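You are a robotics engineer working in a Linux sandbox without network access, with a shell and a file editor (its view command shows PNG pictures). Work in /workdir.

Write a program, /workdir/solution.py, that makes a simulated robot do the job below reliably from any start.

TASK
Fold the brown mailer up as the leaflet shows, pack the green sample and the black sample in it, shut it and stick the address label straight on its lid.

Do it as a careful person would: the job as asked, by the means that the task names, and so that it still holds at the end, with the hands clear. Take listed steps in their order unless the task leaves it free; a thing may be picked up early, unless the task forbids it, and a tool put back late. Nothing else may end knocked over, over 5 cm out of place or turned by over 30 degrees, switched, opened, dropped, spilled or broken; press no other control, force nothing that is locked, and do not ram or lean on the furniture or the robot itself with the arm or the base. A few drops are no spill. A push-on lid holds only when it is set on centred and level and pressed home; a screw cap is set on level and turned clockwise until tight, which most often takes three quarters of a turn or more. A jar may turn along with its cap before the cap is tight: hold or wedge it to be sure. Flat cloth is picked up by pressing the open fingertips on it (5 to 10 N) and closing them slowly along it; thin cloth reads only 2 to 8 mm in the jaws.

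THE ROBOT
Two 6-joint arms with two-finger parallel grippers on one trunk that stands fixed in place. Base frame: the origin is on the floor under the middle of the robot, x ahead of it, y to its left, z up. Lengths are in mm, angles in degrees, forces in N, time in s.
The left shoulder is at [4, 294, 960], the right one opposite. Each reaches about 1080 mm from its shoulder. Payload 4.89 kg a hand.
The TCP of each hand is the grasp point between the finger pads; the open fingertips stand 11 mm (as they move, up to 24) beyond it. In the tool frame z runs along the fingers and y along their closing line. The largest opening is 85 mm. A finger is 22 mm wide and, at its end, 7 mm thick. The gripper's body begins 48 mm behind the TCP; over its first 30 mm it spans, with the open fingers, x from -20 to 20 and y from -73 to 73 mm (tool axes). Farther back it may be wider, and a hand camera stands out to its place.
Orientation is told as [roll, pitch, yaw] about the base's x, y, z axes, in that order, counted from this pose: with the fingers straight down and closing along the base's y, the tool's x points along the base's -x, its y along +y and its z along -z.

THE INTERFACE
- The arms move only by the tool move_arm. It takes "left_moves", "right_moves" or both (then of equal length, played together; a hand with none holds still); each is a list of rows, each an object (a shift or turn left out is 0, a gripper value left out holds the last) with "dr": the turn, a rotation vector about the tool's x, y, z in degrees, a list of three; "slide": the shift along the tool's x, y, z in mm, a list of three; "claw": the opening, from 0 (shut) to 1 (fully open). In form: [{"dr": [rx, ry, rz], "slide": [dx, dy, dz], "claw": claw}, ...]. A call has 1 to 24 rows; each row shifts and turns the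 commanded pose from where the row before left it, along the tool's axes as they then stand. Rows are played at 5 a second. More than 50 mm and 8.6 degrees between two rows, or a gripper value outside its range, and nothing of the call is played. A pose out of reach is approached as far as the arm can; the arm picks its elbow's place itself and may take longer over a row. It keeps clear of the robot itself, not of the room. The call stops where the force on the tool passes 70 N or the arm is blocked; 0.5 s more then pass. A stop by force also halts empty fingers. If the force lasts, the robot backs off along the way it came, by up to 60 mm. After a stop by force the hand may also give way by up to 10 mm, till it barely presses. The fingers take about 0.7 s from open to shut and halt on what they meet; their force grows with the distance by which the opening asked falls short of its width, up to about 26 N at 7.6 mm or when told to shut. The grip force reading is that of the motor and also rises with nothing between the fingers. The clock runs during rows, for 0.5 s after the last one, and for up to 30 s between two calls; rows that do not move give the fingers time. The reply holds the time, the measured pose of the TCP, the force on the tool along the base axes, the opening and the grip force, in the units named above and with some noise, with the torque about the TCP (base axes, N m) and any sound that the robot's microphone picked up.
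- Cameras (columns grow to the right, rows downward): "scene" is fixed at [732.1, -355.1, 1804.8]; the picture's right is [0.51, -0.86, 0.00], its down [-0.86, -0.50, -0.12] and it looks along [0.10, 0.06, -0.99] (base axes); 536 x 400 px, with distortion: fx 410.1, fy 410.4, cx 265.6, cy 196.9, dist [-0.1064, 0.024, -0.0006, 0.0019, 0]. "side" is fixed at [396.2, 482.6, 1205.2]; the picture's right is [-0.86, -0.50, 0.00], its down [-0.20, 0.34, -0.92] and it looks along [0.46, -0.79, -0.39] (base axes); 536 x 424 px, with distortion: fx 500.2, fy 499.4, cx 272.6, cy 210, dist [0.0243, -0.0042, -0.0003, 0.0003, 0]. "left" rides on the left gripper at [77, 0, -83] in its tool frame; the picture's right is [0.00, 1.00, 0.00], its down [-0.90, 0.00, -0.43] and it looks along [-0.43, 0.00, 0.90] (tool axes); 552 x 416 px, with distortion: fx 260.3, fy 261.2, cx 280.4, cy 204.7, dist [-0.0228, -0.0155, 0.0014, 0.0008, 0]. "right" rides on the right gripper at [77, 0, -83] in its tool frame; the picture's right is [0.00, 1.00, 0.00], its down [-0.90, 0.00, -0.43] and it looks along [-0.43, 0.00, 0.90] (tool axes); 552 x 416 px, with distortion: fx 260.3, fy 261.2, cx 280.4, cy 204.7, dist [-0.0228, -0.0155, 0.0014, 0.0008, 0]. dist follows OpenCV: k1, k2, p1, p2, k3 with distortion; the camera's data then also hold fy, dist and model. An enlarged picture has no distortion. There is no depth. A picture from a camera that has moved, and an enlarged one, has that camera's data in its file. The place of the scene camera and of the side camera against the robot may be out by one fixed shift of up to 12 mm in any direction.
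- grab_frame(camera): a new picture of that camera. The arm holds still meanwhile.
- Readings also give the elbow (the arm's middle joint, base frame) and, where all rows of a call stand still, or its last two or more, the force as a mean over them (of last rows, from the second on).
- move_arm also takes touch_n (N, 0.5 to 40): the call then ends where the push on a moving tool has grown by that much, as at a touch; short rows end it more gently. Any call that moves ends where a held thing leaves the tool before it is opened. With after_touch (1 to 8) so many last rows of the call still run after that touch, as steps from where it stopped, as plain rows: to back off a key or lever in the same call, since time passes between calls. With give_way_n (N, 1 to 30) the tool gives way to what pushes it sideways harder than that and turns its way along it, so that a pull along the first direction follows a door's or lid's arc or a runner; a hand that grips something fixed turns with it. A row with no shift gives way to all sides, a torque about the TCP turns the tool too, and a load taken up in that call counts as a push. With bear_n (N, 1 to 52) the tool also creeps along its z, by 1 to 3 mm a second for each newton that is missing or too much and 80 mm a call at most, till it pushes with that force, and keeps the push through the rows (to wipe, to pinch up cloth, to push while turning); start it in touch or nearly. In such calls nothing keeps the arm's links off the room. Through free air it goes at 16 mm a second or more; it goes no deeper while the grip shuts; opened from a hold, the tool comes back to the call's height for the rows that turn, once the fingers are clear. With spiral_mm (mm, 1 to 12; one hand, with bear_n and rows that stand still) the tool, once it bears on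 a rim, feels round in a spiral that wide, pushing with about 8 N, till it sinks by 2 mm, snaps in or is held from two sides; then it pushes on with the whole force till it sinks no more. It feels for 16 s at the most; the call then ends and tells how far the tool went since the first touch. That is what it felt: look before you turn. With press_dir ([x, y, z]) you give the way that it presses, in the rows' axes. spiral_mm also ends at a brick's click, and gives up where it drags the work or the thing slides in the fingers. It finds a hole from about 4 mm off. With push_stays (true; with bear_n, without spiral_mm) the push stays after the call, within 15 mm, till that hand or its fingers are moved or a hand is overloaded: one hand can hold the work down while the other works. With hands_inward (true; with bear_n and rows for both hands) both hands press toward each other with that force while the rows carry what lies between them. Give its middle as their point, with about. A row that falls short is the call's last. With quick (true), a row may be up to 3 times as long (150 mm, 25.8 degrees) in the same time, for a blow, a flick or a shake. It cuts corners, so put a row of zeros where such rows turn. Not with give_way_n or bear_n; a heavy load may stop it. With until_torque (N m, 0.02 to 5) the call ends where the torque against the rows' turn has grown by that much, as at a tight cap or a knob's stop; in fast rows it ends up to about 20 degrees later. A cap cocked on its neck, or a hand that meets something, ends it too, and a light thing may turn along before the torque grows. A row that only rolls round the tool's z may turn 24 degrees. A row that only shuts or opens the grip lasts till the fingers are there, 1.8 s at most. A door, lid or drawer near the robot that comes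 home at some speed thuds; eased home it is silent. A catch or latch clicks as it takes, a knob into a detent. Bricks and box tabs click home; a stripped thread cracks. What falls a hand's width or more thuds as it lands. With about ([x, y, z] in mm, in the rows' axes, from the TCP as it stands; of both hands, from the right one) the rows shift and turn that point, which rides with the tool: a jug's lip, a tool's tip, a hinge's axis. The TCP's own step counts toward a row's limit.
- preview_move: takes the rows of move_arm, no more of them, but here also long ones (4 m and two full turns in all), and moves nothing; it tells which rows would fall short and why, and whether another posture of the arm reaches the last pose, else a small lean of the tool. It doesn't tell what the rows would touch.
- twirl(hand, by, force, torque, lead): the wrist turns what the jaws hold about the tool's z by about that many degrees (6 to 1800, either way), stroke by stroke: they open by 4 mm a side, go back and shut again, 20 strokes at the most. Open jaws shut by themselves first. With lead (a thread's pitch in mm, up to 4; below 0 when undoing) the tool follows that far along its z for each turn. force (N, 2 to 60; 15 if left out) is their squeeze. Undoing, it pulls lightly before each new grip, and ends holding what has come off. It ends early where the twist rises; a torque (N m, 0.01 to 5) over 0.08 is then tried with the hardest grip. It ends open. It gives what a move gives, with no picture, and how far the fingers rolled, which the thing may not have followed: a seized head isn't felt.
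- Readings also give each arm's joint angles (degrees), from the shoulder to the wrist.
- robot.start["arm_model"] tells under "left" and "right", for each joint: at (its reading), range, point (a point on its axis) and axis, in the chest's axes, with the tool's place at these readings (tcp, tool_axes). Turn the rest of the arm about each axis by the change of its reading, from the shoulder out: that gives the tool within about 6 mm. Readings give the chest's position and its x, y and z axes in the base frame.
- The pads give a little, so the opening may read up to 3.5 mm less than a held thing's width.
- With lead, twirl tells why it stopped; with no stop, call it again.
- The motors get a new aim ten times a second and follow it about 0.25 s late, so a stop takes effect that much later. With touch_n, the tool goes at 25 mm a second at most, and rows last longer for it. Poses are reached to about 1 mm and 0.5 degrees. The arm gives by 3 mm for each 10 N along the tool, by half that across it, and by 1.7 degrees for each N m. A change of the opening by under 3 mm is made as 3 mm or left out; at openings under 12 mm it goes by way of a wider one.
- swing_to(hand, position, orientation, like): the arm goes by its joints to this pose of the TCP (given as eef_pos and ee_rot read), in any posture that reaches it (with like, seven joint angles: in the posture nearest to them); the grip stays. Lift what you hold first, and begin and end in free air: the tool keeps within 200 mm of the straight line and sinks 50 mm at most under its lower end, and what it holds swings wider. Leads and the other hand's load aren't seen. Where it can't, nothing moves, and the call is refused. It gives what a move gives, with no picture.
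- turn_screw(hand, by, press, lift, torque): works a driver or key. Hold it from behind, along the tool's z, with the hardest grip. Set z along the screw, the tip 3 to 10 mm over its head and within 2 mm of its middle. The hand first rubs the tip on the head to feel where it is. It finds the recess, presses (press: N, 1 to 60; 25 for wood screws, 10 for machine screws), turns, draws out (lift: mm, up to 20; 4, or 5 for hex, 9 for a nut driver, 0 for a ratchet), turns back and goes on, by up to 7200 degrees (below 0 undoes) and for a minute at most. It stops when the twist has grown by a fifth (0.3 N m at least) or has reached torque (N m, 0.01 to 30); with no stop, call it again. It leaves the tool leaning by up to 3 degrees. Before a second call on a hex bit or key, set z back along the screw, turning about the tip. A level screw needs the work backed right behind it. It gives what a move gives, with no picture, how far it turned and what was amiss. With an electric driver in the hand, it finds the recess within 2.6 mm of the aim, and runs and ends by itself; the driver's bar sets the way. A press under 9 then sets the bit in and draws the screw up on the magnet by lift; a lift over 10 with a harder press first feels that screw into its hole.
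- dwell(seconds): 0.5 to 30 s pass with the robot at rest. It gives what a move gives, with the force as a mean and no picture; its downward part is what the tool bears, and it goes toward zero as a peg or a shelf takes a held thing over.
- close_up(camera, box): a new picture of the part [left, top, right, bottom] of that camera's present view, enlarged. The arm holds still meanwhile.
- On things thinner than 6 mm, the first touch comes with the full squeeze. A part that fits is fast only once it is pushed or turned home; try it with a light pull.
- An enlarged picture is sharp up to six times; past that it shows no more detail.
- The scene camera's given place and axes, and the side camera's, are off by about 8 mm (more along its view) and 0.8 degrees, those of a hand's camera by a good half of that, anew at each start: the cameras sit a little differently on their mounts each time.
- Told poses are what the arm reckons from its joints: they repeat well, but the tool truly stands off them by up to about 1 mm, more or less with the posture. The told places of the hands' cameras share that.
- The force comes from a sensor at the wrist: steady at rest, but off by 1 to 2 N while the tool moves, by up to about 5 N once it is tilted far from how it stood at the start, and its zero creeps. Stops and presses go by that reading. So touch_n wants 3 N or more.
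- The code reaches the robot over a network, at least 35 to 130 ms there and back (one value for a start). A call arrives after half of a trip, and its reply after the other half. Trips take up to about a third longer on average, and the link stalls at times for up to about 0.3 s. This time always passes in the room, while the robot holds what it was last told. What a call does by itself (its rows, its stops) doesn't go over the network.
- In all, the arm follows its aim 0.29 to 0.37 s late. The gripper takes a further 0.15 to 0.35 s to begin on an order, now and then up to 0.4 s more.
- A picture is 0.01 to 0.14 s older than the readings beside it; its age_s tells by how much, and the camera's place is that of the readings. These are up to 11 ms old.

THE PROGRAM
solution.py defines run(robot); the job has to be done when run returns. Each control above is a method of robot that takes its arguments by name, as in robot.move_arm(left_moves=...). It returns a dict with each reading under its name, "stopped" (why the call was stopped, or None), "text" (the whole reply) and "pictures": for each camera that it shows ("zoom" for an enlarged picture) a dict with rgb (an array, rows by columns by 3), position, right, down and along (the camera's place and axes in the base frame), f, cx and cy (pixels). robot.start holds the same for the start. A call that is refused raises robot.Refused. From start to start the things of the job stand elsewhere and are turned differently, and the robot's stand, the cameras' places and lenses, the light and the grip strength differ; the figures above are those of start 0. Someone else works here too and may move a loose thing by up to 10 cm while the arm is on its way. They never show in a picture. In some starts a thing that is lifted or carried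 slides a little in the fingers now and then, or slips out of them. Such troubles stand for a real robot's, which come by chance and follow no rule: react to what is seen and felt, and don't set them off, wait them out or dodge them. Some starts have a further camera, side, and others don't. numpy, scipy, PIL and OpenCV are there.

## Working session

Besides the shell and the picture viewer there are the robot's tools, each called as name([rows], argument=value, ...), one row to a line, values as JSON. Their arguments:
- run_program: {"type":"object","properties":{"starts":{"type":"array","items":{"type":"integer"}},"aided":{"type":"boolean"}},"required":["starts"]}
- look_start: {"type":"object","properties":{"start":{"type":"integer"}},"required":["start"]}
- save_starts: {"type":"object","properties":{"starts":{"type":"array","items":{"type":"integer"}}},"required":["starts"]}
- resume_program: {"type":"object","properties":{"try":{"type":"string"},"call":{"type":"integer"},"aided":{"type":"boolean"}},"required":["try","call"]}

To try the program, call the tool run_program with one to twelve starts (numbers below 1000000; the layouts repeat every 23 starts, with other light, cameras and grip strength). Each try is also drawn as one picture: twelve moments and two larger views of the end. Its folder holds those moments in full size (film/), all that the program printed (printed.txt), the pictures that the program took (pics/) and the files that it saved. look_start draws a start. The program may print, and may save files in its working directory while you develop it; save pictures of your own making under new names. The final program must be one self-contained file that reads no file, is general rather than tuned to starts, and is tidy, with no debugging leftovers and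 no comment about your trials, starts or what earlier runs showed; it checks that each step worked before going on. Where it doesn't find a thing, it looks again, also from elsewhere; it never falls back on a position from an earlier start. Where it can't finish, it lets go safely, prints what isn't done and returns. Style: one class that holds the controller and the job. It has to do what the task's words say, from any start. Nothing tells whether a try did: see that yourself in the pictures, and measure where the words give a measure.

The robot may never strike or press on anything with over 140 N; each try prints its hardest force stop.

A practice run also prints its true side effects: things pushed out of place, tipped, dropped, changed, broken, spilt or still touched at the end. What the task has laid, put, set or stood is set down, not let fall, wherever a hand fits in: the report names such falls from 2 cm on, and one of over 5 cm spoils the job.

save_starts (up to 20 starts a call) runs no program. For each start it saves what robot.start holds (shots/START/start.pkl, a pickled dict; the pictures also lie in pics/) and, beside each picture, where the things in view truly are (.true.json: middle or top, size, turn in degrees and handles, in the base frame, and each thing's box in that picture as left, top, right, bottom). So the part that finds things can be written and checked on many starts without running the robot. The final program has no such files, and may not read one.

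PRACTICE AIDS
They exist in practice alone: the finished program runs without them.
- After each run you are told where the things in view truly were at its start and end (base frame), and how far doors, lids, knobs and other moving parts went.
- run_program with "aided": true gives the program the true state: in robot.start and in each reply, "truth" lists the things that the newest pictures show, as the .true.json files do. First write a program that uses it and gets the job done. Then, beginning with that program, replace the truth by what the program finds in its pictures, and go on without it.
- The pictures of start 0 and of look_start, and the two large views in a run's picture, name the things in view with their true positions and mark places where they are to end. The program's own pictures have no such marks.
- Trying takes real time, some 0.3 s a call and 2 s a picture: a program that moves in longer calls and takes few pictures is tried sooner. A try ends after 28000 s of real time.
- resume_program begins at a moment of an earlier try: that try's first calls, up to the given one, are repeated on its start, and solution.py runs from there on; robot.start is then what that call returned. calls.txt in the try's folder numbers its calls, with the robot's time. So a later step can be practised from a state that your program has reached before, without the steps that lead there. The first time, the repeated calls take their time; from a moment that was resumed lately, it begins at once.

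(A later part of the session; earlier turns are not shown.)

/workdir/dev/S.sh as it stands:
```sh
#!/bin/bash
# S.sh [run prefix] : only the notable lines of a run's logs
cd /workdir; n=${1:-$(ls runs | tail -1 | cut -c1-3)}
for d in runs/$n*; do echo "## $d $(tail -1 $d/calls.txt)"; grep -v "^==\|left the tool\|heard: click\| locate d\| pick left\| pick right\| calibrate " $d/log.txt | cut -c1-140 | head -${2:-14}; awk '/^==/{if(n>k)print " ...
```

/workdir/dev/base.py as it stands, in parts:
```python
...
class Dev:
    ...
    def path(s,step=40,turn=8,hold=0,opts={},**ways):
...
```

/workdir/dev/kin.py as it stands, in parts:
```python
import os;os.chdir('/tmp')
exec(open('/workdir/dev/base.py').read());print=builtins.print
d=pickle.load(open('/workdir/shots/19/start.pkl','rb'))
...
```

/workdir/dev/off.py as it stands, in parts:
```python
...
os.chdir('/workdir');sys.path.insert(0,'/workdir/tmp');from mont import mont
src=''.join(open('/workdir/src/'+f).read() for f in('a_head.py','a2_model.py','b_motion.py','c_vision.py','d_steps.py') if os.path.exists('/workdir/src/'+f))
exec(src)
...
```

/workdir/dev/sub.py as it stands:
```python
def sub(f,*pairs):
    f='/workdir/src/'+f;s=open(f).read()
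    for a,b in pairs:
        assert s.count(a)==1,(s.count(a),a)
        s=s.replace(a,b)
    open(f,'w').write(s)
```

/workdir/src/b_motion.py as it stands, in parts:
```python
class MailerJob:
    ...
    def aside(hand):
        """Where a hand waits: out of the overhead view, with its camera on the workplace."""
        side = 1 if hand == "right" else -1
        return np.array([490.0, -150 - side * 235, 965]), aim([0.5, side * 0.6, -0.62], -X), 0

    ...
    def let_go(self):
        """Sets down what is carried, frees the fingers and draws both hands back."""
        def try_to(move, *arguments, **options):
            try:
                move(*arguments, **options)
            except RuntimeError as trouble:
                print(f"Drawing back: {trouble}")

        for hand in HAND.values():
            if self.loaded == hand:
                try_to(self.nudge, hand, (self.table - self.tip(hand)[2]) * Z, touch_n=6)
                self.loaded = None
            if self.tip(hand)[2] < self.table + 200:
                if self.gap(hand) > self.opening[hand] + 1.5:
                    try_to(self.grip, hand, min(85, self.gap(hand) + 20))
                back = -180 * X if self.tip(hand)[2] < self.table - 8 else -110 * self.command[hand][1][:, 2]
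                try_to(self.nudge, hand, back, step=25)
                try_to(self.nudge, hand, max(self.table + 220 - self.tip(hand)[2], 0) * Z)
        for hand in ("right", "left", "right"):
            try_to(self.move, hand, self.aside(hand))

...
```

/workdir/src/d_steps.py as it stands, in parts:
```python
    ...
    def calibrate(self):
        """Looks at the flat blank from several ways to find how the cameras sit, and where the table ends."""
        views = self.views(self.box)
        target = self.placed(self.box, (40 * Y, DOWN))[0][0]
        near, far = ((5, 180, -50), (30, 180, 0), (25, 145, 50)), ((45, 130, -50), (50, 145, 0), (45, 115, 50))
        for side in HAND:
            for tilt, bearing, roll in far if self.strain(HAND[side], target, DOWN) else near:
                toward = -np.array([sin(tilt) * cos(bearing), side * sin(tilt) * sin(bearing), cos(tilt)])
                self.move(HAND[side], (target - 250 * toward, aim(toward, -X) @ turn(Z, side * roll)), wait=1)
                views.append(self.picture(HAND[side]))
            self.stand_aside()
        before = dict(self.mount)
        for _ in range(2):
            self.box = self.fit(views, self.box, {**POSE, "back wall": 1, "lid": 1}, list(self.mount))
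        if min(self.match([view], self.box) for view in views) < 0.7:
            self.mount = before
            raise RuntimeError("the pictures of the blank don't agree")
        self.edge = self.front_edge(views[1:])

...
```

run_program(starts=[50,52,54,56,57,59,74,76], aided=true)

```text
start 50: the program ran to its end; ended at 97 s after 72 calls; force stops 0; side effects: none; picture: runs/054_start50/film.png
truly, at the start (base frame, mm): brown mailer middle [830.0, -401.0, 731.0], turned 80.0 degrees; green sample middle [839.0, 83.0, 738.0], turned 87.0 degrees; brown mailer inside top [826.0, -401.0, 733.0], turned 80.0 degrees; black sample middle [783.0, -138.0, 738.0], turned -15.0 degrees; address label middle [849.0, -677.0, 806.0], turned -78.0 degrees; brown mailer tuck flap middle [627.0, -366.0, 731.0], turned to -0.0 degrees (shut 90.0, open 0.0); brown mailer left lid wing middle [677.0, -469.0, 731.0], turned to 0.0 degrees (shut 90.0, open 0.0); brown mailer lid middle [692.0, -377.0, 731.0], turned to -0.0 degrees (shut 90.0, open 0.0); brown mailer left back ear middle [745.0, -485.0, 731.0], turned to 0.0 degrees (shut 90.0, open 0.0); brown mailer right lid wing middle [709.0, -286.0, 731.0], turned to 0.0 degrees (shut 90.0, open 0.0); brown mailer back wall middle [760.0, -389.0, 731.0], turned to -0.0 degrees (shut 90.0, open 0.0); brown mailer right back ear middle [779.0, -293.0, 731.0], turned to 0.0 degrees (shut 90.0, open 0.0); brown mailer left outer wall middle [811.0, -513.0, 731.0], turned to -0.0 degrees (shut 90.0, open 0.0); brown mailer left wall top middle [805.0, -545.0, 731.0], turned to -0.0 degrees (shut 90.0, open 0.0); brown mailer left inner wall middle [800.0, -576.0, 731.0], turned to -0.0 degrees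 (shut 90.0, open 0.0)
truly, at the end (base frame, mm): brown mailer middle [830.0, -401.0, 731.0], turned 80.0 degrees; green sample middle [839.0, 83.0, 738.0], turned 87.0 degrees; brown mailer inside top [826.0, -401.0, 733.0], turned 80.0 degrees; black sample middle [783.0, -138.0, 738.0], turned -15.0 degrees; address label middle [849.0, -677.0, 806.0], turned -78.0 degrees; brown mailer tuck flap middle [627.0, -366.0, 731.0], turned to -0.0 degrees (shut 90.0, open 0.0); brown mailer left lid wing middle [677.0, -469.0, 731.0], turned to 0.0 degrees (shut 90.0, open 0.0); brown mailer lid middle [692.0, -377.0, 731.0], turned to -0.0 degrees (shut 90.0, open 0.0); brown mailer right lid wing middle [709.0, -286.0, 731.0], turned to 0.0 degrees (shut 90.0, open 0.0); brown mailer left back ear middle [745.0, -485.0, 731.0], turned to 0.0 degrees (shut 90.0, open 0.0); brown mailer back wall middle [760.0, -389.0, 731.0], turned to -0.0 degrees (shut 90.0, open 0.0); brown mailer right back ear middle [779.0, -293.0, 731.0], turned to 0.0 degrees (shut 90.0, open 0.0); brown mailer left outer wall middle [811.0, -513.0, 731.0], turned to -0.0 degrees (shut 90.0, open 0.0); brown mailer left wall top middle [805.0, -545.0, 731.0], turned to -0.0 degrees (shut 90.0, open 0.0); brown mailer left inner wall middle [800.0, -576.0, 731.0], turned to -0.0 degrees (shut 90.0, open 0.0)
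truly, parts that move: brown mailer tuck flap turns from 90 (shut) to 0 (open) degrees: -0 at the start, -0 to -0 on the way, -0 at the end; brown mailer left lid wing turns from 90 (shut) to 0 (open) degrees: 0 at the start, 0 to 0 on the way, 0 at the end; brown mailer lid turns from 90 (shut) to 0 (open) degrees: -0 at the start, -0 to -0 on the way, -0 at the end; brown mailer left back ear turns from 90 (shut) to 0 (open) degrees: 0 at the start, 0 to 0 on the way, 0 at the end; brown mailer right lid wing turns from 90 (shut) to 0 (open) degrees: 0 at the start, 0 to 0 on the way, 0 at the end; brown mailer back wall turns from 90 (shut) to 0 (open) degrees: -0 at the start, -0 to -0 on the way, -0 at the end; brown mailer right back ear turns from 90 (shut) to 0 (open) degrees: 0 at the start, 0 to 0 on the way, 0 at the end; brown mailer left outer wall turns from 90 (shut) to 0 (open) degrees: -0 at the start, -0 to -0 on the way, -0 at the end

start 52: the program ran to its end; ended at 97 s after 72 calls; force stops 0; side effects: none; picture: runs/054_start52/film.png
truly, at the start (base frame, mm): brown mailer middle [763.0, -319.0, 731.0], turned 1.0 degrees; green sample middle [685.0, -26.0, 738.0], turned 8.0 degrees; brown mailer inside top [763.0, -315.0, 733.0], turned 1.0 degrees; black sample middle [801.0, 6.0, 738.0], turned -56.0 degrees; address label middle [827.0, -690.0, 806.0], turned -67.0 degrees; brown mailer left front ear middle [666.0, -390.0, 731.0], turned to -0.0 degrees (shut 90.0, open 0.0); brown mailer left inner wall middle [585.0, -322.0, 731.0], turned to -0.0 degrees (shut 90.0, open 0.0); brown mailer left wall top middle [617.0, -322.0, 731.0], turned to -0.0 degrees (shut 90.0, open 0.0); brown mailer left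 outer wall middle [650.0, -321.0, 731.0], turned to -0.0 degrees (shut 90.0, open 0.0); brown mailer front wall middle [764.0, -389.0, 731.0], turned to 0.0 degrees (shut 90.0, open 0.0); brown mailer left back ear middle [664.0, -251.0, 731.0], turned to 0.0 degrees (shut 90.0, open 0.0); brown mailer left lid wing middle [667.0, -181.0, 731.0], turned to 0.0 degrees (shut 90.0, open 0.0); brown mailer tuck flap middle [758.0, -113.0, 731.0], turned to -0.0 degrees (shut 90.0, open 0.0); brown mailer lid middle [760.0, -178.0, 731.0], turned to -0.0 degrees (shut 90.0, open 0.0); brown mailer back wall middle [761.0, -248.0, 731.0], turned to -0.0 degrees (shut 90.0, open 0.0); brown mailer right front ear middle [862.0, -386.0, 731.0], turned to -0.0 degrees (shut 90.0, open 0.0)
truly, at the end (base frame, mm): brown mailer middle [763.0, -319.0, 731.0], turned 1.0 degrees; green sample middle [685.0, -26.0, 738.0], turned 8.0 degrees; brown mailer inside top [763.0, -315.0, 733.0], turned 1.0 degrees; black sample middle [801.0, 6.0, 738.0], turned -56.0 degrees; address label middle [827.0, -690.0, 806.0], turned -67.0 degrees; brown mailer left inner wall middle [585.0, -322.0, 731.0], turned to -0.0 degrees (shut 90.0, open 0.0); brown mailer left wall top middle [617.0, -322.0, 731.0], turned to -0.0 degrees (shut 90.0, open 0.0); brown mailer left front ear middle [666.0, -390.0, 731.0], turned to -0.0 degrees (shut 90.0, open 0.0); brown mailer left outer wall middle [650.0, -321.0, 731.0], turned to -0.0 degrees (shut 90.0, open 0.0); brown mailer left back ear middle [664.0, -251.0, 731.0], turned to 0.0 degrees (shut 90.0, open 0.0); brown mailer front wall middle [764.0, -389.0, 731.0], turned to 0.0 degrees (shut 90.0, open 0.0); brown mailer left lid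 wing middle [667.0, -181.0, 731.0], turned to 0.0 degrees (shut 90.0, open 0.0); brown mailer back wall middle [761.0, -248.0, 731.0], turned to -0.0 degrees (shut 90.0, open 0.0); brown mailer tuck flap middle [758.0, -113.0, 731.0], turned to -0.0 degrees (shut 90.0, open 0.0); brown mailer lid middle [760.0, -178.0, 731.0], turned to -0.0 degrees (shut 90.0, open 0.0)
truly, parts that move: brown mailer left front ear turns from 90 (shut) to 0 (open) degrees: -0 at the start, -0 to -0 on the way, -0 at the end; brown mailer left inner wall turns from 90 (shut) to 0 (open) degrees: -0 at the start, -0 to -0 on the way, -0 at the end; brown mailer left wall top turns from 90 (shut) to 0 (open) degrees: -0 at the start, -0 to -0 on the way, -0 at the end; brown mailer left outer wall turns from 90 (shut) to 0 (open) degrees: -0 at the start, -0 to -0 on the way, -0 at the end; brown mailer front wall turns from 90 (shut) to 0 (open) degrees: 0 at the start, 0 to 0 on the way, 0 at the end; brown mailer left back ear turns from 90 (shut) to 0 (open) degrees: 0 at the start, 0 to 0 on the way, 0 at the end; brown mailer left lid wing turns from 90 (shut) to 0 (open) degrees: 0 at the start, 0 to 0 on the way, 0 at the end; brown mailer tuck flap turns from 90 (shut) to 0 (open) degrees: -0 at the start, -0 to -0 on the way, -0 at the end

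start 54: the program ran to its end; ended at 90 s after 72 calls; force stops 0; side effects: none; picture: runs/054_start54/film.png
truly, at the start (base frame, mm): brown mailer middle [717.0, -356.0, 731.0], turned -85.0 degrees; green sample middle [701.0, -55.0, 738.0], turned 19.0 degrees; brown mailer inside top [721.0, -355.0, 733.0], turned -85.0 degrees; black sample middle [822.0, -68.0, 738.0], turned 64.0 degrees; address label middle [788.0, -587.0, 806.0], turned -75.0 degrees; brown mailer right front ear middle [656.0, -459.0, 731.0], turned to -0.0 degrees (shut 90.0, open 0.0); brown mailer front wall middle [647.0, -361.0, 731.0], turned to 0.0 degrees (shut 90.0, open 0.0); brown mailer right outer wall middle [726.0, -468.0, 731.0], turned to -0.0 degrees (shut 90.0, open 0.0); brown mailer right wall top middle [729.0, -501.0, 731.0], turned to -0.0 degrees (shut 90.0, open 0.0); brown mailer right inner wall middle [732.0, -533.0, 731.0], turned to -0.0 degrees (shut 90.0, open 0.0); brown mailer left inner wall middle [703.0, -178.0, 731.0], turned to -0.0 degrees (shut 90.0, open 0.0); brown mailer left front ear middle [640.0, -264.0, 731.0], turned to -0.0 degrees (shut 90.0, open 0.0); brown mailer right back ear middle [794.0, -447.0, 731.0], turned to 0.0 degrees (shut 90.0, open 0.0); brown mailer left wall top middle [705.0, -210.0, 731.0], turned to -0.0 degrees (shut 90.0, open 0.0); brown mailer back wall middle [788.0, -350.0, 731.0], turned to -0.0 degrees (shut 90.0, open 0.0); label feeder middle [849.0, -571.0, 767.0], turned -75.0 degrees
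truly, at the end (base frame, mm): brown mailer middle [717.0, -356.0, 731.0], turned -85.0 degrees; green sample middle [701.0, -55.0, 738.0], turned 19.0 degrees; brown mailer inside top [721.0, -355.0, 733.0], turned -85.0 degrees; black sample middle [822.0, -68.0, 738.0], turned 64.0 degrees; address label middle [788.0, -587.0, 806.0], turned -75.0 degrees; brown mailer front wall middle [647.0, -361.0, 731.0], turned to 0.0 degrees (shut 90.0, open 0.0); brown mailer right front ear middle [656.0, -459.0, 731.0], turned to -0.0 degrees (shut 90.0, open 0.0); brown mailer left front ear middle [640.0, -264.0, 731.0], turned to -0.0 degrees (shut 90.0, open 0.0); brown mailer right outer wall middle [726.0, -468.0, 731.0], turned to -0.0 degrees (shut 90.0, open 0.0); brown mailer right wall top middle [729.0, -501.0, 731.0], turned to -0.0 degrees (shut 90.0, open 0.0); brown mailer left outer wall middle [708.0, -243.0, 731.0], turned to -0.0 degrees (shut 90.0, open 0.0); brown mailer right inner wall middle [732.0, -533.0, 731.0], turned to -0.0 degrees (shut 90.0, open 0.0); brown mailer left wall top middle [705.0, -210.0, 731.0], turned to -0.0 degrees (shut 90.0, open 0.0); brown mailer back wall middle [788.0, -350.0, 731.0], turned to -0.0 degrees (shut 90.0, open 0.0); brown mailer left inner wall middle [703.0, -178.0, 731.0], turned to -0.0 degrees (shut 90.0, open 0.0); brown mailer right back ear middle [794.0, -447.0, 731.0], turned to 0.0 degrees (shut 90.0, open 0.0)
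truly, parts that move: brown mailer right front ear turns from 90 (shut) to 0 (open) degrees: -0 at the start, -0 to -0 on the way, -0 at the end; brown mailer front wall turns from 90 (shut) to 0 (open) degrees: 0 at the start, 0 to 0 on the way, 0 at the end; brown mailer right outer wall turns from 90 (shut) to 0 (open) degrees: -0 at the start, -0 to -0 on the way, -0 at the end; brown mailer right wall top turns from 90 (shut) to 0 (open) degrees: -0 at the start, -0 to -0 on the way, -0 at the end; brown mailer right inner wall turns from 90 (shut) to 0 (open) degrees: -0 at the start, -0 to -0 on the way, -0 at the end; brown mailer left inner wall turns from 90 (shut) to 0 (open) degrees: -0 at the start, -0 to -0 on the way, -0 at the end; brown mailer left front ear turns from 90 (shut) to 0 (open) degrees: -0 at the start, -0 to -0 on the way, -0 at the end; brown mailer right back ear turns from 90 (shut) to 0 (open) degrees: 0 at the start, 0 to 0 on the way, 0 at the end

start 56: the program ran to its end; ended at 90 s after 72 calls; force stops 0; side effects: none; picture: runs/054_start56/film.png
truly, at the start (base frame, mm): brown mailer middle [718.0, -495.0, 731.0], turned -103.0 degrees; green sample middle [739.0, -46.0, 738.0], turned -80.0 degrees; brown mailer inside top [722.0, -496.0, 733.0], turned -103.0 degrees; black sample middle [752.0, -189.0, 738.0], turned 66.0 degrees; address label middle [855.0, -661.0, 806.0], turned -113.0 degrees; brown mailer right front ear middle [629.0, -575.0, 731.0], turned to -0.0 degrees (shut 90.0, open 0.0); brown mailer front wall middle [650.0, -479.0, 731.0], turned to 0.0 degrees (shut 90.0, open 0.0); brown mailer right outer wall middle [694.0, -605.0, 731.0], turned to -0.0 degrees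 (shut 90.0, open 0.0); brown mailer right wall top middle [686.0, -637.0, 731.0], turned to -0.0 degrees (shut 90.0, open 0.0); brown mailer right inner wall middle [679.0, -668.0, 731.0], turned to -0.0 degrees (shut 90.0, open 0.0); brown mailer left front ear middle [672.0, -384.0, 731.0], turned to -0.0 degrees (shut 90.0, open 0.0)
truly, at the end (base frame, mm): brown mailer middle [718.0, -495.0, 731.0], turned -103.0 degrees; green sample middle [739.0, -46.0, 738.0], turned -80.0 degrees; brown mailer inside top [722.0, -496.0, 733.0], turned -103.0 degrees; black sample middle [752.0, -189.0, 738.0], turned 66.0 degrees; address label middle [855.0, -661.0, 806.0], turned -113.0 degrees; brown mailer front wall middle [650.0, -479.0, 731.0], turned to 0.0 degrees (shut 90.0, open 0.0); brown mailer left front ear middle [672.0, -384.0, 731.0], turned to -0.0 degrees (shut 90.0, open 0.0); brown mailer right front ear middle [629.0, -575.0, 731.0], turned to -0.0 degrees (shut 90.0, open 0.0); brown mailer left outer wall middle [743.0, -385.0, 731.0], turned to -0.0 degrees (shut 90.0, open 0.0); brown mailer left wall top middle [751.0, -353.0, 731.0], turned to -0.0 degrees (shut 90.0, open 0.0); brown mailer left inner wall middle [758.0, -321.0, 731.0], turned to -0.0 degrees (shut 90.0, open 0.0); brown mailer right outer wall middle [694.0, -605.0, 731.0], turned to -0.0 degrees (shut 90.0, open 0.0); brown mailer right wall top middle [686.0, -637.0, 731.0], turned to -0.0 degrees (shut 90.0, open 0.0); brown mailer back wall middle [788.0, -510.0, 731.0], turned to -0.0 degrees (shut 90.0, open 0.0); brown mailer left back ear middle [807.0, -415.0, 731.0], turned to 0.0 degrees (shut 90.0, open 0.0); brown mailer right inner wall middle [679.0, -668.0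, 731.0], turned to -0.0 degrees (shut 90.0, open 0.0)
truly, parts that move: brown mailer right front ear turns from 90 (shut) to 0 (open) degrees: -0 at the start, -0 to -0 on the way, -0 at the end; brown mailer front wall turns from 90 (shut) to 0 (open) degrees: 0 at the start, 0 to 0 on the way, 0 at the end; brown mailer right outer wall turns from 90 (shut) to 0 (open) degrees: -0 at the start, -0 to -0 on the way, -0 at the end; brown mailer right wall top turns from 90 (shut) to 0 (open) degrees: -0 at the start, -0 to -0 on the way, -0 at the end; brown mailer right inner wall turns from 90 (shut) to 0 (open) degrees: -0 at the start, -0 to -0 on the way, -0 at the end; brown mailer left front ear turns from 90 (shut) to 0 (open) degrees: -0 at the start, -0 to -0 on the way, -0 at the end; brown mailer left outer wall turns from 90 (shut) to 0 (open) degrees: -0 at the start, -0 to -0 on the way, -0 at the end; brown mailer left wall top turns from 90 (shut) to 0 (open) degrees: -0 at the start, -0 to -0 on the way, -0 at the end

start 57: the program ran to its end; ended at 94 s after 72 calls; force stops 0; side effects: none; picture: runs/054_start57/film.png
truly, at the start (base frame, mm): brown mailer middle [754.0, -308.0, 731.0], turned -82.0 degrees; green sample middle [649.0, -127.0, 738.0], turned 98.0 degrees; brown mailer inside top [757.0, -308.0, 733.0], turned -82.0 degrees; black sample middle [887.0, -84.0, 738.0], turned -21.0 degrees; address label middle [742.0, -653.0, 806.0], turned -73.0 degrees; brown mailer left inner wall middle [728.0, -133.0, 731.0], turned to -0.0 degrees (shut 90.0, open 0.0); brown mailer left wall top middle [732.0, -164.0, 731.0], turned to -0.0 degrees (shut 90.0, open 0.0); brown mailer left front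 ear middle [671.0, -222.0, 731.0], turned to -0.0 degrees (shut 90.0, open 0.0); brown mailer left outer wall middle [737.0, -197.0, 731.0], turned to -0.0 degrees (shut 90.0, open 0.0); brown mailer right front ear middle [699.0, -415.0, 731.0], turned to -0.0 degrees (shut 90.0, open 0.0); brown mailer front wall middle [684.0, -319.0, 731.0], turned to 0.0 degrees (shut 90.0, open 0.0); brown mailer left back ear middle [808.0, -202.0, 731.0], turned to 0.0 degrees (shut 90.0, open 0.0)
truly, at the end (base frame, mm): brown mailer middle [754.0, -308.0, 731.0], turned -82.0 degrees; green sample middle [649.0, -127.0, 738.0], turned 98.0 degrees; brown mailer inside top [757.0, -308.0, 733.0], turned -82.0 degrees; black sample middle [887.0, -84.0, 738.0], turned -21.0 degrees; address label middle [742.0, -653.0, 806.0], turned -73.0 degrees; brown mailer front wall middle [684.0, -319.0, 731.0], turned to 0.0 degrees (shut 90.0, open 0.0); brown mailer right front ear middle [699.0, -415.0, 731.0], turned to -0.0 degrees (shut 90.0, open 0.0); brown mailer left front ear middle [671.0, -222.0, 731.0], turned to -0.0 degrees (shut 90.0, open 0.0); brown mailer right outer wall middle [770.0, -420.0, 731.0], turned to -0.0 degrees (shut 90.0, open 0.0); brown mailer right wall top middle [775.0, -453.0, 731.0], turned to -0.0 degrees (shut 90.0, open 0.0); brown mailer right inner wall middle [779.0, -484.0, 731.0], turned to -0.0 degrees (shut 90.0, open 0.0); brown mailer left outer wall middle [737.0, -197.0, 731.0], turned to -0.0 degrees (shut 90.0, open 0.0); brown mailer left inner wall middle [728.0, -133.0, 731.0], turned to -0.0 degrees (shut 90.0, open 0.0); brown mailer left wall top middle [732.0, -164.0, 731.0], turned to -0.0 degrees (shut 90.0, open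 0.0); brown mailer right back ear middle [836.0, -395.0, 731.0], turned to 0.0 degrees (shut 90.0, open 0.0); brown mailer back wall middle [824.0, -298.0, 731.0], turned to -0.0 degrees (shut 90.0, open 0.0)
truly, parts that move: brown mailer left inner wall turns from 90 (shut) to 0 (open) degrees: -0 at the start, -0 to -0 on the way, -0 at the end; brown mailer left wall top turns from 90 (shut) to 0 (open) degrees: -0 at the start, -0 to -0 on the way, -0 at the end; brown mailer left front ear turns from 90 (shut) to 0 (open) degrees: -0 at the start, -0 to -0 on the way, -0 at the end; brown mailer left outer wall turns from 90 (shut) to 0 (open) degrees: -0 at the start, -0 to -0 on the way, -0 at the end; brown mailer right front ear turns from 90 (shut) to 0 (open) degrees: -0 at the start, -0 to -0 on the way, -0 at the end; brown mailer front wall turns from 90 (shut) to 0 (open) degrees: 0 at the start, 0 to 0 on the way, 0 at the end; brown mailer left back ear turns from 90 (shut) to 0 (open) degrees: 0 at the start, 0 to 0 on the way, 0 at the end; brown mailer right outer wall turns from 90 (shut) to 0 (open) degrees: -0 at the start, -0 to -0 on the way, -0 at the end

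start 59: the program ran to its end; ended at 102 s after 72 calls; force stops 0; side effects: none; picture: runs/054_start59/film.png
truly, at the start (base frame, mm): brown mailer middle [807.0, -414.0, 732.0], turned -128.0 degrees; green sample middle [829.0, 34.0, 738.0], turned 30.0 degrees; brown mailer inside top [810.0, -417.0, 733.0], turned -128.0 degrees; black sample middle [827.0, -195.0, 738.0], turned -42.0 degrees; address label middle [869.0, -633.0, 806.0], turned -115.0 degrees; brown mailer right inner wall middle [698.0, -555.0, 732.0], turned to -0.0 degrees (shut 90.0, open 0.0); brown mailer right wall top middle [718.0, -530.0, 732.0], turned to -0.0 degrees (shut 90.0, open 0.0); brown mailer right front ear middle [693.0, -449.0, 732.0], turned to 0.0 degrees (shut 90.0, open 0.0); brown mailer right outer wall middle [738.0, -504.0, 732.0], turned to -0.0 degrees (shut 90.0, open 0.0); brown mailer right back ear middle [802.0, -534.0, 731.0], turned to 0.0 degrees (shut 90.0, open 0.0); brown mailer front wall middle [751.0, -371.0, 732.0], turned to -0.0 degrees (shut 90.0, open 0.0); brown mailer right lid wing middle [861.0, -573.0, 731.0], turned to 0.0 degrees (shut 90.0, open 0.0); brown mailer back wall middle [863.0, -458.0, 731.0], turned to 0.0 degrees (shut 90.0, open 0.0)
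truly, at the end (base frame, mm): brown mailer middle [807.0, -414.0, 732.0], turned -128.0 degrees; green sample middle [829.0, 34.0, 738.0], turned 30.0 degrees; brown mailer inside top [810.0, -417.0, 733.0], turned -128.0 degrees; black sample middle [827.0, -195.0, 738.0], turned -42.0 degrees; address label middle [869.0, -633.0, 806.0], turned -115.0 degrees; brown mailer right front ear middle [693.0, -449.0, 732.0], turned to 0.0 degrees (shut 90.0, open 0.0); brown mailer right inner wall middle [698.0, -555.0, 732.0], turned to -0.0 degrees (shut 90.0, open 0.0); brown mailer right wall top middle [718.0, -530.0, 732.0], turned to -0.0 degrees (shut 90.0, open 0.0); brown mailer front wall middle [751.0, -371.0, 732.0], turned to -0.0 degrees (shut 90.0, open 0.0); brown mailer right outer wall middle [738.0, -504.0, 732.0], turned to -0.0 degrees (shut 90.0, open 0.0); brown mailer left front ear middle [812.0, -295.0, 732.0], turned to -0.0 degrees (shut 90.0, open 0.0); brown mailer right back ear middle [802.0, -534.0, 731.0], turned to 0.0 degrees (shut 90.0, open 0.0)
truly, parts that move: brown mailer right inner wall turns from 90 (shut) to 0 (open) degrees: -0 at the start, -0 to -0 on the way, -0 at the end; brown mailer right wall top turns from 90 (shut) to 0 (open) degrees: -0 at the start, -0 to -0 on the way, -0 at the end; brown mailer right front ear turns from 90 (shut) to 0 (open) degrees: 0 at the start, 0 to 0 on the way, 0 at the end; brown mailer right outer wall turns from 90 (shut) to 0 (open) degrees: -0 at the start, -0 to -0 on the way, -0 at the end; brown mailer right back ear turns from 90 (shut) to 0 (open) degrees: 0 at the start, 0 to 0 on the way, 0 at the end; brown mailer front wall turns from 90 (shut) to 0 (open) degrees: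 -0 at the start, -0 to -0 on the way, -0 at the end; brown mailer right lid wing turns from 90 (shut) to 0 (open) degrees: 0 at the start, 0 to 0 on the way, 0 at the end; brown mailer back wall turns from 90 (shut) to 0 (open) degrees: 0 at the start, 0 to 0 on the way, 0 at the end

start 74: the program ran to its end; ended at 95 s after 72 calls; force stops 0; side effects: none; picture: runs/054_start74/film.png
truly, at the start (base frame, mm): brown mailer middle [706.0, -347.0, 731.0], turned -92.0 degrees; green sample middle [873.0, -79.0, 738.0], turned 87.0 degrees; brown mailer inside top [710.0, -347.0, 733.0], turned -92.0 degrees; black sample middle [730.0, -11.0, 738.0], turned -19.0 degrees; address label middle [797.0, -633.0, 806.0], turned -121.0 degrees; brown mailer right front ear middle [633.0, -441.0, 731.0], turned to -0.0 degrees (shut 90.0, open 0.0); brown mailer right inner wall middle [699.0, -524.0, 731.0], turned to -0.0 degrees (shut 90.0, open 0.0); brown mailer right wall top middle [701.0, -492.0, 731.0], turned to -0.0 degrees (shut 90.0, open 0.0); brown mailer right outer wall middle [702.0, -460.0, 731.0], turned to -0.0 degrees (shut 90.0, open 0.0); brown mailer front wall middle [636.0, -344.0, 731.0], turned to 0.0 degrees (shut 90.0, open 0.0); brown mailer left inner wall middle [713.0, -169.0, 731.0], turned to -0.0 degrees (shut 90.0, open 0.0); brown mailer left wall top middle [712.0, -201.0, 731.0], turned to -0.0 degrees (shut 90.0, open 0.0); brown mailer right back ear middle [772.0, -447.0, 731.0], turned to 0.0 degrees (shut 90.0, open 0.0); brown mailer left front ear middle [641.0, -246.0, 731.0], turned to -0.0 degrees (shut 90.0, open 0.0); brown mailer left outer wall middle [711.0, -234.0, 731.0], turned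 to -0.0 degrees (shut 90.0, open 0.0); brown mailer back wall middle [778.0, -349.0, 731.0], turned to -0.0 degrees (shut 90.0, open 0.0)
truly, at the end (base frame, mm): brown mailer middle [706.0, -347.0, 731.0], turned -92.0 degrees; green sample middle [873.0, -79.0, 738.0], turned 87.0 degrees; brown mailer inside top [710.0, -347.0, 733.0], turned -92.0 degrees; black sample middle [730.0, -11.0, 738.0], turned -19.0 degrees; address label middle [797.0, -633.0, 806.0], turned -121.0 degrees; brown mailer right front ear middle [633.0, -441.0, 731.0], turned to -0.0 degrees (shut 90.0, open 0.0); brown mailer front wall middle [636.0, -344.0, 731.0], turned to 0.0 degrees (shut 90.0, open 0.0); brown mailer left front ear middle [641.0, -246.0, 731.0], turned to -0.0 degrees (shut 90.0, open 0.0); brown mailer right outer wall middle [702.0, -460.0, 731.0], turned to -0.0 degrees (shut 90.0, open 0.0); brown mailer right wall top middle [701.0, -492.0, 731.0], turned to -0.0 degrees (shut 90.0, open 0.0); brown mailer right inner wall middle [699.0, -524.0, 731.0], turned to -0.0 degrees (shut 90.0, open 0.0); brown mailer left outer wall middle [711.0, -234.0, 731.0], turned to -0.0 degrees (shut 90.0, open 0.0); brown mailer right back ear middle [772.0, -447.0, 731.0], turned to 0.0 degrees (shut 90.0, open 0.0); brown mailer back wall middle [778.0, -349.0, 731.0], turned to -0.0 degrees (shut 90.0, open 0.0); brown mailer left wall top middle [712.0, -201.0, 731.0], turned to -0.0 degrees (shut 90.0, open 0.0); brown mailer left inner wall middle [713.0, -169.0, 731.0], turned to -0.0 degrees (shut 90.0, open 0.0)
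truly, parts that move: brown mailer right front ear turns from 90 (shut) to 0 (open) degrees: -0 at the start, -0 to -0 on the way, -0 at the end; brown mailer right inner wall turns from 90 (shut) to 0 (open) degrees: -0 at the start, -0 to -0 on the way, -0 at the end; brown mailer right wall top turns from 90 (shut) to 0 (open) degrees: -0 at the start, -0 to -0 on the way, -0 at the end; brown mailer right outer wall turns from 90 (shut) to 0 (open) degrees: -0 at the start, -0 to -0 on the way, -0 at the end; brown mailer front wall turns from 90 (shut) to 0 (open) degrees: 0 at the start, 0 to 0 on the way, 0 at the end; brown mailer left inner wall turns from 90 (shut) to 0 (open) degrees: -0 at the start, -0 to -0 on the way, -0 at the end; brown mailer left wall top turns from 90 (shut) to 0 (open) degrees: -0 at the start, -0 to -0 on the way, -0 at the end; brown mailer right back ear turns from 90 (shut) to 0 (open) degrees: 0 at the start, 0 to 0 on the way, 0 at the end

start 76: the program ran to its end; ended at 88 s after 72 calls; force stops 0; side effects: none; picture: runs/054_start76/film.png
truly, at the start (base frame, mm): brown mailer middle [767.0, -244.0, 731.0], turned 94.0 degrees; green sample middle [772.0, 64.0, 738.0], turned -127.0 degrees; brown mailer inside top [763.0, -244.0, 733.0], turned 94.0 degrees; black sample middle [960.0, 65.0, 738.0], turned 86.0 degrees; address label middle [754.0, -678.0, 806.0], turned -103.0 degrees; brown mailer left lid wing middle [635.0, -347.0, 731.0], turned to 0.0 degrees (shut 90.0, open 0.0); brown mailer left back ear middle [705.0, -346.0, 731.0], turned to 0.0 degrees (shut 90.0, open 0.0); brown mailer left inner wall middle [780.0, -421.0, 731.0], turned to -0.0 degrees (shut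 90.0, open 0.0); brown mailer tuck flap middle [561.0, -259.0, 731.0], turned to -0.0 degrees (shut 90.0, open 0.0); brown mailer left wall top middle [778.0, -389.0, 731.0], turned to -0.0 degrees (shut 90.0, open 0.0); brown mailer right inner wall middle [754.0, -66.0, 731.0], turned to -0.0 degrees (shut 90.0, open 0.0); brown mailer lid middle [627.0, -254.0, 731.0], turned to -0.0 degrees (shut 90.0, open 0.0); brown mailer right lid wing middle [621.0, -161.0, 731.0], turned to 0.0 degrees (shut 90.0, open 0.0); brown mailer left outer wall middle [775.0, -356.0, 731.0], turned to -0.0 degrees (shut 90.0, open 0.0); brown mailer right wall top middle [756.0, -98.0, 731.0], turned to -0.0 degrees (shut 90.0, open 0.0); brown mailer right back ear middle [691.0, -151.0, 731.0], turned to 0.0 degrees (shut 90.0, open 0.0)
truly, at the end (base frame, mm): brown mailer middle [767.0, -244.0, 731.0], turned 94.0 degrees; green sample middle [772.0, 64.0, 738.0], turned -127.0 degrees; brown mailer inside top [763.0, -244.0, 733.0], turned 94.0 degrees; black sample middle [960.0, 65.0, 738.0], turned 86.0 degrees; address label middle [754.0, -678.0, 806.0], turned -103.0 degrees; brown mailer tuck flap middle [561.0, -259.0, 731.0], turned to -0.0 degrees (shut 90.0, open 0.0); brown mailer left lid wing middle [635.0, -347.0, 731.0], turned to 0.0 degrees (shut 90.0, open 0.0); brown mailer lid middle [627.0, -254.0, 731.0], turned to -0.0 degrees (shut 90.0, open 0.0); brown mailer left back ear middle [705.0, -346.0, 731.0], turned to 0.0 degrees (shut 90.0, open 0.0); brown mailer back wall middle [696.0, -249.0, 731.0], turned to -0.0 degrees (shut 90.0, open 0.0); brown mailer right lid wing middle [621.0, -161.0, 731.0], turned to 0.0 degrees (shut 90.0, open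 0.0); brown mailer left wall top middle [778.0, -389.0, 731.0], turned to -0.0 degrees (shut 90.0, open 0.0); brown mailer left outer wall middle [775.0, -356.0, 731.0], turned to -0.0 degrees (shut 90.0, open 0.0); brown mailer left inner wall middle [780.0, -421.0, 731.0], turned to -0.0 degrees (shut 90.0, open 0.0); brown mailer right inner wall middle [754.0, -66.0, 731.0], turned to -0.0 degrees (shut 90.0, open 0.0); brown mailer right back ear middle [691.0, -151.0, 731.0], turned to 0.0 degrees (shut 90.0, open 0.0)
truly, parts that move: brown mailer left lid wing turns from 90 (shut) to 0 (open) degrees: 0 at the start, 0 to 0 on the way, 0 at the end; brown mailer left back ear turns from 90 (shut) to 0 (open) degrees: 0 at the start, 0 to 0 on the way, 0 at the end; brown mailer left inner wall turns from 90 (shut) to 0 (open) degrees: -0 at the start, -0 to -0 on the way, -0 at the end; brown mailer tuck flap turns from 90 (shut) to 0 (open) degrees: -0 at the start, -0 to -0 on the way, -0 at the end; brown mailer left wall top turns from 90 (shut) to 0 (open) degrees: -0 at the start, -0 to -0 on the way, -0 at the end; brown mailer right inner wall turns from 90 (shut) to 0 (open) degrees: -0 at the start, -0 to -0 on the way, -0 at the end; brown mailer lid turns from 90 (shut) to 0 (open) degrees: -0 at the start, -0 to -0 on the way, -0 at the end; brown mailer right lid wing turns from 90 (shut) to 0 (open) degrees: 0 at the start, 0 to 0 on the way, 0 at the end
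```

```bash
cd /workdir && dev/S.sh
```

```text
## runs/054_start50 72 97.4 s move_arm
    #13 text: left hand out of reach, approached as far as the arm can: row 12 (row 12: joint 3 at its end (1 is at the shoulder); short by 
Finding the blank: a pose was out of reach
    #14 text: left hand out of reach, approached as far as the arm can: row 2 (row 2: joint 3 at its end (1 is at the shoulder); short by 23
Drawing back: a pose was out of reach
    #30 text: left hand out of reach, approached as far as the arm can: row 12 (row 12: joint 3 at its end (1 is at the shoulder); short by 
Finding the blank: a pose was out of reach
    #31 text: left hand out of reach, approached as far as the arm can: row 2 (row 2: joint 3 at its end (1 is at the shoulder); short by 23
Drawing back: a pose was out of reach
    #47 text: left hand out of reach, approached as far as the arm can: row 12 (row 12: joint 3 at its end (1 is at the shoulder); short by 
Finding the blank: a pose was out of reach
    #48 text: left hand out of reach, approached as far as the arm can: row 2 (row 2: joint 3 at its end (1 is at the shoulder); short by 23
Drawing back: a pose was out of reach
    #64 text: left hand out of reach, approached as far as the arm can: row 12 (row 12: joint 3 at its end (1 is at the shoulder); short by 
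Finding the blank: a pose was out of reach
## runs/054_start52 72 97.1 s move_arm
    #13 text: left hand out of reach, approached as far as the arm can: row 12 (row 12: joint 3 at its end (1 is at the shoulder); short by 
Finding the blank: a pose was out of reach
    #14 text: left hand out of reach, approached as far as the arm can: row 1 (row 1: joint 3 at its end (1 is at the shoulder); short by 12
Drawing back: a pose was out of reach
    #15 text: left hand out of reach, approached as far as the arm can: row 1 (row 1: joint 3 at its end (1 is at the shoulder); short by 13
Drawing back: a pose was out of reach
    #30 text: left hand out of reach, approached as far as the arm can: row 12 (row 12: joint 3 at its end (1 is at the shoulder); short by 
Finding the blank: a pose was out of reach
    #31 text: left hand out of reach, approached as far as the arm can: row 1 (row 1: joint 3 at its end (1 is at the shoulder); short by 12
Drawing back: a pose was out of reach
    #32 text: left hand out of reach, approached as far as the arm can: row 1 (row 1: joint 3 at its end (1 is at the shoulder); short by 12
Drawing back: a pose was out of reach
    #47 text: left hand out of reach, approached as far as the arm can: row 12 (row 12: joint 3 at its end (1 is at the shoulder); short by 
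Finding the blank: a pose was out of reach
## runs/054_start54 72 89.8 s move_arm
    #13 text: left hand out of reach, approached as far as the arm can: row 12 (row 12: joint 3 at its end (1 is at the shoulder); short by 
Finding the blank: a pose was out of reach
    #14 text: left hand out of reach, approached as far as the arm can: row 1 (row 1: joint 3 at its end (1 is at the shoulder); short by 11
Drawing back: a pose was out of reach
    #15 text: left hand out of reach, approached as far as the arm can: row 1 (row 1: joint 3 at its end (1 is at the shoulder); short by 12
Drawing back: a pose was out of reach
    #30 text: left hand out of reach, approached as far as the arm can: row 12 (row 12: joint 3 at its end (1 is at the shoulder); short by 
Finding the blank: a pose was out of reach
    #31 text: left hand out of reach, approached as far as the arm can: row 1 (row 1: joint 3 at its end (1 is at the shoulder); short by 11
Drawing back: a pose was out of reach
    #32 text: left hand out of reach, approached as far as the arm can: row 1 (row 1: joint 3 at its end (1 is at the shoulder); short by 12
Drawing back: a pose was out of reach
    #47 text: left hand out of reach, approached as far as the arm can: row 12 (row 12: joint 3 at its end (1 is at the shoulder); short by 
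Finding the blank: a pose was out of reach
## runs/054_start56 72 89.9 s move_arm
    #13 text: left hand out of reach, approached as far as the arm can: row 12 (row 12: joint 3 at its end (1 is at the shoulder); short by 
Finding the blank: a pose was out of reach
    #14 text: left hand out of reach, approached as far as the arm can: row 2 (row 2: joint 3 at its end (1 is at the shoulder); short by 22
Drawing back: a pose was out of reach
    #30 text: left hand out of reach, approached as far as the arm can: row 12 (row 12: joint 3 at its end (1 is at the shoulder); short by 
Finding the blank: a pose was out of reach
    #31 text: left hand out of reach, approached as far as the arm can: row 2 (row 2: joint 3 at its end (1 is at the shoulder); short by 22
Drawing back: a pose was out of reach
    #47 text: left hand out of reach, approached as far as the arm can: row 12 (row 12: joint 3 at its end (1 is at the shoulder); short by 
Finding the blank: a pose was out of reach
    #48 text: left hand out of reach, approached as far as the arm can: row 2 (row 2: joint 3 at its end (1 is at the shoulder); short by 22
Drawing back: a pose was out of reach
    #64 text: left hand out of reach, approached as far as the arm can: row 12 (row 12: joint 3 at its end (1 is at the shoulder); short by 
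Finding the blank: a pose was out of reach
## runs/054_start57 72 93.6 s move_arm
    #13 text: left hand out of reach, approached as far as the arm can: row 12 (row 12: joint 3 at its end (1 is at the shoulder); short by 
Finding the blank: a pose was out of reach
    #14 text: left hand out of reach, approached as far as the arm can: row 1 (row 1: joint 3 at its end (1 is at the shoulder); short by 11
Drawing back: a pose was out of reach
    #15 text: left hand out of reach, approached as far as the arm can: row 1 (row 1: joint 3 at its end (1 is at the shoulder); short by 12
Drawing back: a pose was out of reach
    #30 text: left hand out of reach, approached as far as the arm can: row 12 (row 12: joint 3 at its end (1 is at the shoulder); short by 
Finding the blank: a pose was out of reach
    #31 text: left hand out of reach, approached as far as the arm can: row 1 (row 1: joint 3 at its end (1 is at the shoulder); short by 11
Drawing back: a pose was out of reach
    #32 text: left hand out of reach, approached as far as the arm can: row 1 (row 1: joint 3 at its end (1 is at the shoulder); short by 11
Drawing back: a pose was out of reach
    #47 text: left hand out of reach, approached as far as the arm can: row 12 (row 12: joint 3 at its end (1 is at the shoulder); short by 
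Finding the blank: a pose was out of reach
## runs/054_start59 72 101.5 s move_arm
    #13 text: left hand out of reach, approached as far as the arm can: row 12 (row 12: joint 3 at its end (1 is at the shoulder); short by 
Finding the blank: a pose was out of reach
    #14 text: left hand out of reach, approached as far as the arm can: row 2 (row 2: joint 3 at its end (1 is at the shoulder); short by 22
Drawing back: a pose was out of reach
    #30 text: left hand out of reach, approached as far as the arm can: row 12 (row 12: joint 3 at its end (1 is at the shoulder); short by 
Finding the blank: a pose was out of reach
    #31 text: left hand out of reach, approached as far as the arm can: row 2 (row 2: joint 3 at its end (1 is at the shoulder); short by 22
Drawing back: a pose was out of reach
    #47 text: left hand out of reach, approached as far as the arm can: row 12 (row 12: joint 3 at its end (1 is at the shoulder); short by 
Finding the blank: a pose was out of reach
    #48 text: left hand out of reach, approached as far as the arm can: row 2 (row 2: joint 3 at its end (1 is at the shoulder); short by 22
Drawing back: a pose was out of reach
    #64 text: left hand out of reach, approached as far as the arm can: row 12 (row 12: joint 3 at its end (1 is at the shoulder); short by 
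Finding the blank: a pose was out of reach
## runs/054_start74 72 94.9 s move_arm
    #13 text: left hand out of reach, approached as far as the arm can: row 12 (row 12: joint 3 at its end (1 is at the shoulder); short by 
Finding the blank: a pose was out of reach
    #14 text: left hand out of reach, approached as far as the arm can: row 1 (row 1: joint 3 at its end (1 is at the shoulder); short by 11
Drawing back: a pose was out of reach
    #15 text: left hand out of reach, approached as far as the arm can: row 1 (row 1: joint 3 at its end (1 is at the shoulder); short by 11
Drawing back: a pose was out of reach
    #30 text: left hand out of reach, approached as far as the arm can: row 12 (row 12: joint 3 at its end (1 is at the shoulder); short by 
Finding the blank: a pose was out of reach
    #31 text: left hand out of reach, approached as far as the arm can: row 1 (row 1: joint 3 at its end (1 is at the shoulder); short by 11
Drawing back: a pose was out of reach
    #32 text: left hand out of reach, approached as far as the arm can: row 1 (row 1: joint 3 at its end (1 is at the shoulder); short by 12
Drawing back: a pose was out of reach
    #47 text: left hand out of reach, approached as far as the arm can: row 12 (row 12: joint 3 at its end (1 is at the shoulder); short by 
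Finding the blank: a pose was out of reach
## runs/054_start76 72 87.8 s move_arm
    #13 text: left hand out of reach, approached as far as the arm can: row 13 (row 13: joint 3 at its end (1 is at the shoulder); short by 
Finding the blank: a pose was out of reach
    #14 text: left hand out of reach, approached as far as the arm can: row 1 (row 1: joint 3 at its end (1 is at the shoulder); short by 12
Drawing back: a pose was out of reach
    #15 text: left hand out of reach, approached as far as the arm can: row 1 (row 1: joint 3 at its end (1 is at the shoulder); short by 17
Drawing back: a pose was out of reach
    #30 text: left hand out of reach, approached as far as the arm can: row 13 (row 13: joint 3 at its end (1 is at the shoulder); short by 
Finding the blank: a pose was out of reach
    #31 text: left hand out of reach, approached as far as the arm can: row 1 (row 1: joint 3 at its end (1 is at the shoulder); short by 12
Drawing back: a pose was out of reach
    #32 text: left hand out of reach, approached as far as the arm can: row 1 (row 1: joint 3 at its end (1 is at the shoulder); short by 18
Drawing back: a pose was out of reach
    #47 text: left hand out of reach, approached as far as the arm can: row 13 (row 13: joint 3 at its end (1 is at the shoulder); short by 
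Finding the blank: a pose was out of reach
22:10:18
```

```bash
cd /workdir && cat dev/kin.py | head -60; python3 - <<'E'
import sys; sys.path.insert(0,'/workdir/dev')
from sub import sub
sub('d_steps.py',('((45, 130, -50), (50, 145, 0), (45, 115, 50))','((45, 230, -50), (50, 215, 0), (45, 240, 50))'))
sub('b_motion.py',('try_to(self.move, hand, self.aside(hand))','try_to(self.move, hand, self.aside(hand)[:1], self.aside(hand))'))
E
```

```text
import os;os.chdir('/tmp')
exec(open('/workdir/dev/base.py').read());print=builtins.print
d=pickle.load(open('/workdir/shots/19/start.pkl','rb'))
A={h:Arm(d['arm_model'][h],np.array(d['chest position'])) for h in('left','right')}
X_,Y_,Z_=np.eye(3)
def t(h,tip,R,name='',L=24):
    a=A[h];p=np.array(tip)-L*R[:,2];q=a.at.copy();p0,R0=a.fk(q)[:2]
    rv=Rot.from_matrix(R0.T@R).as_rotvec()
    for k in np.linspace(0,1,12): q,e=a.ik(p0+(p-p0)*k,R0@Rot.from_rotvec(rv*k).as_matrix(),q)
    P=a.fk(q)[2]
    print(name,h,q,'err %.0f'%e,'OUT' if ((q<a.lim[:,0])|(q>a.lim[:,1])).any() else '','w1',P[3].round(),'w2',P[4].round())
```

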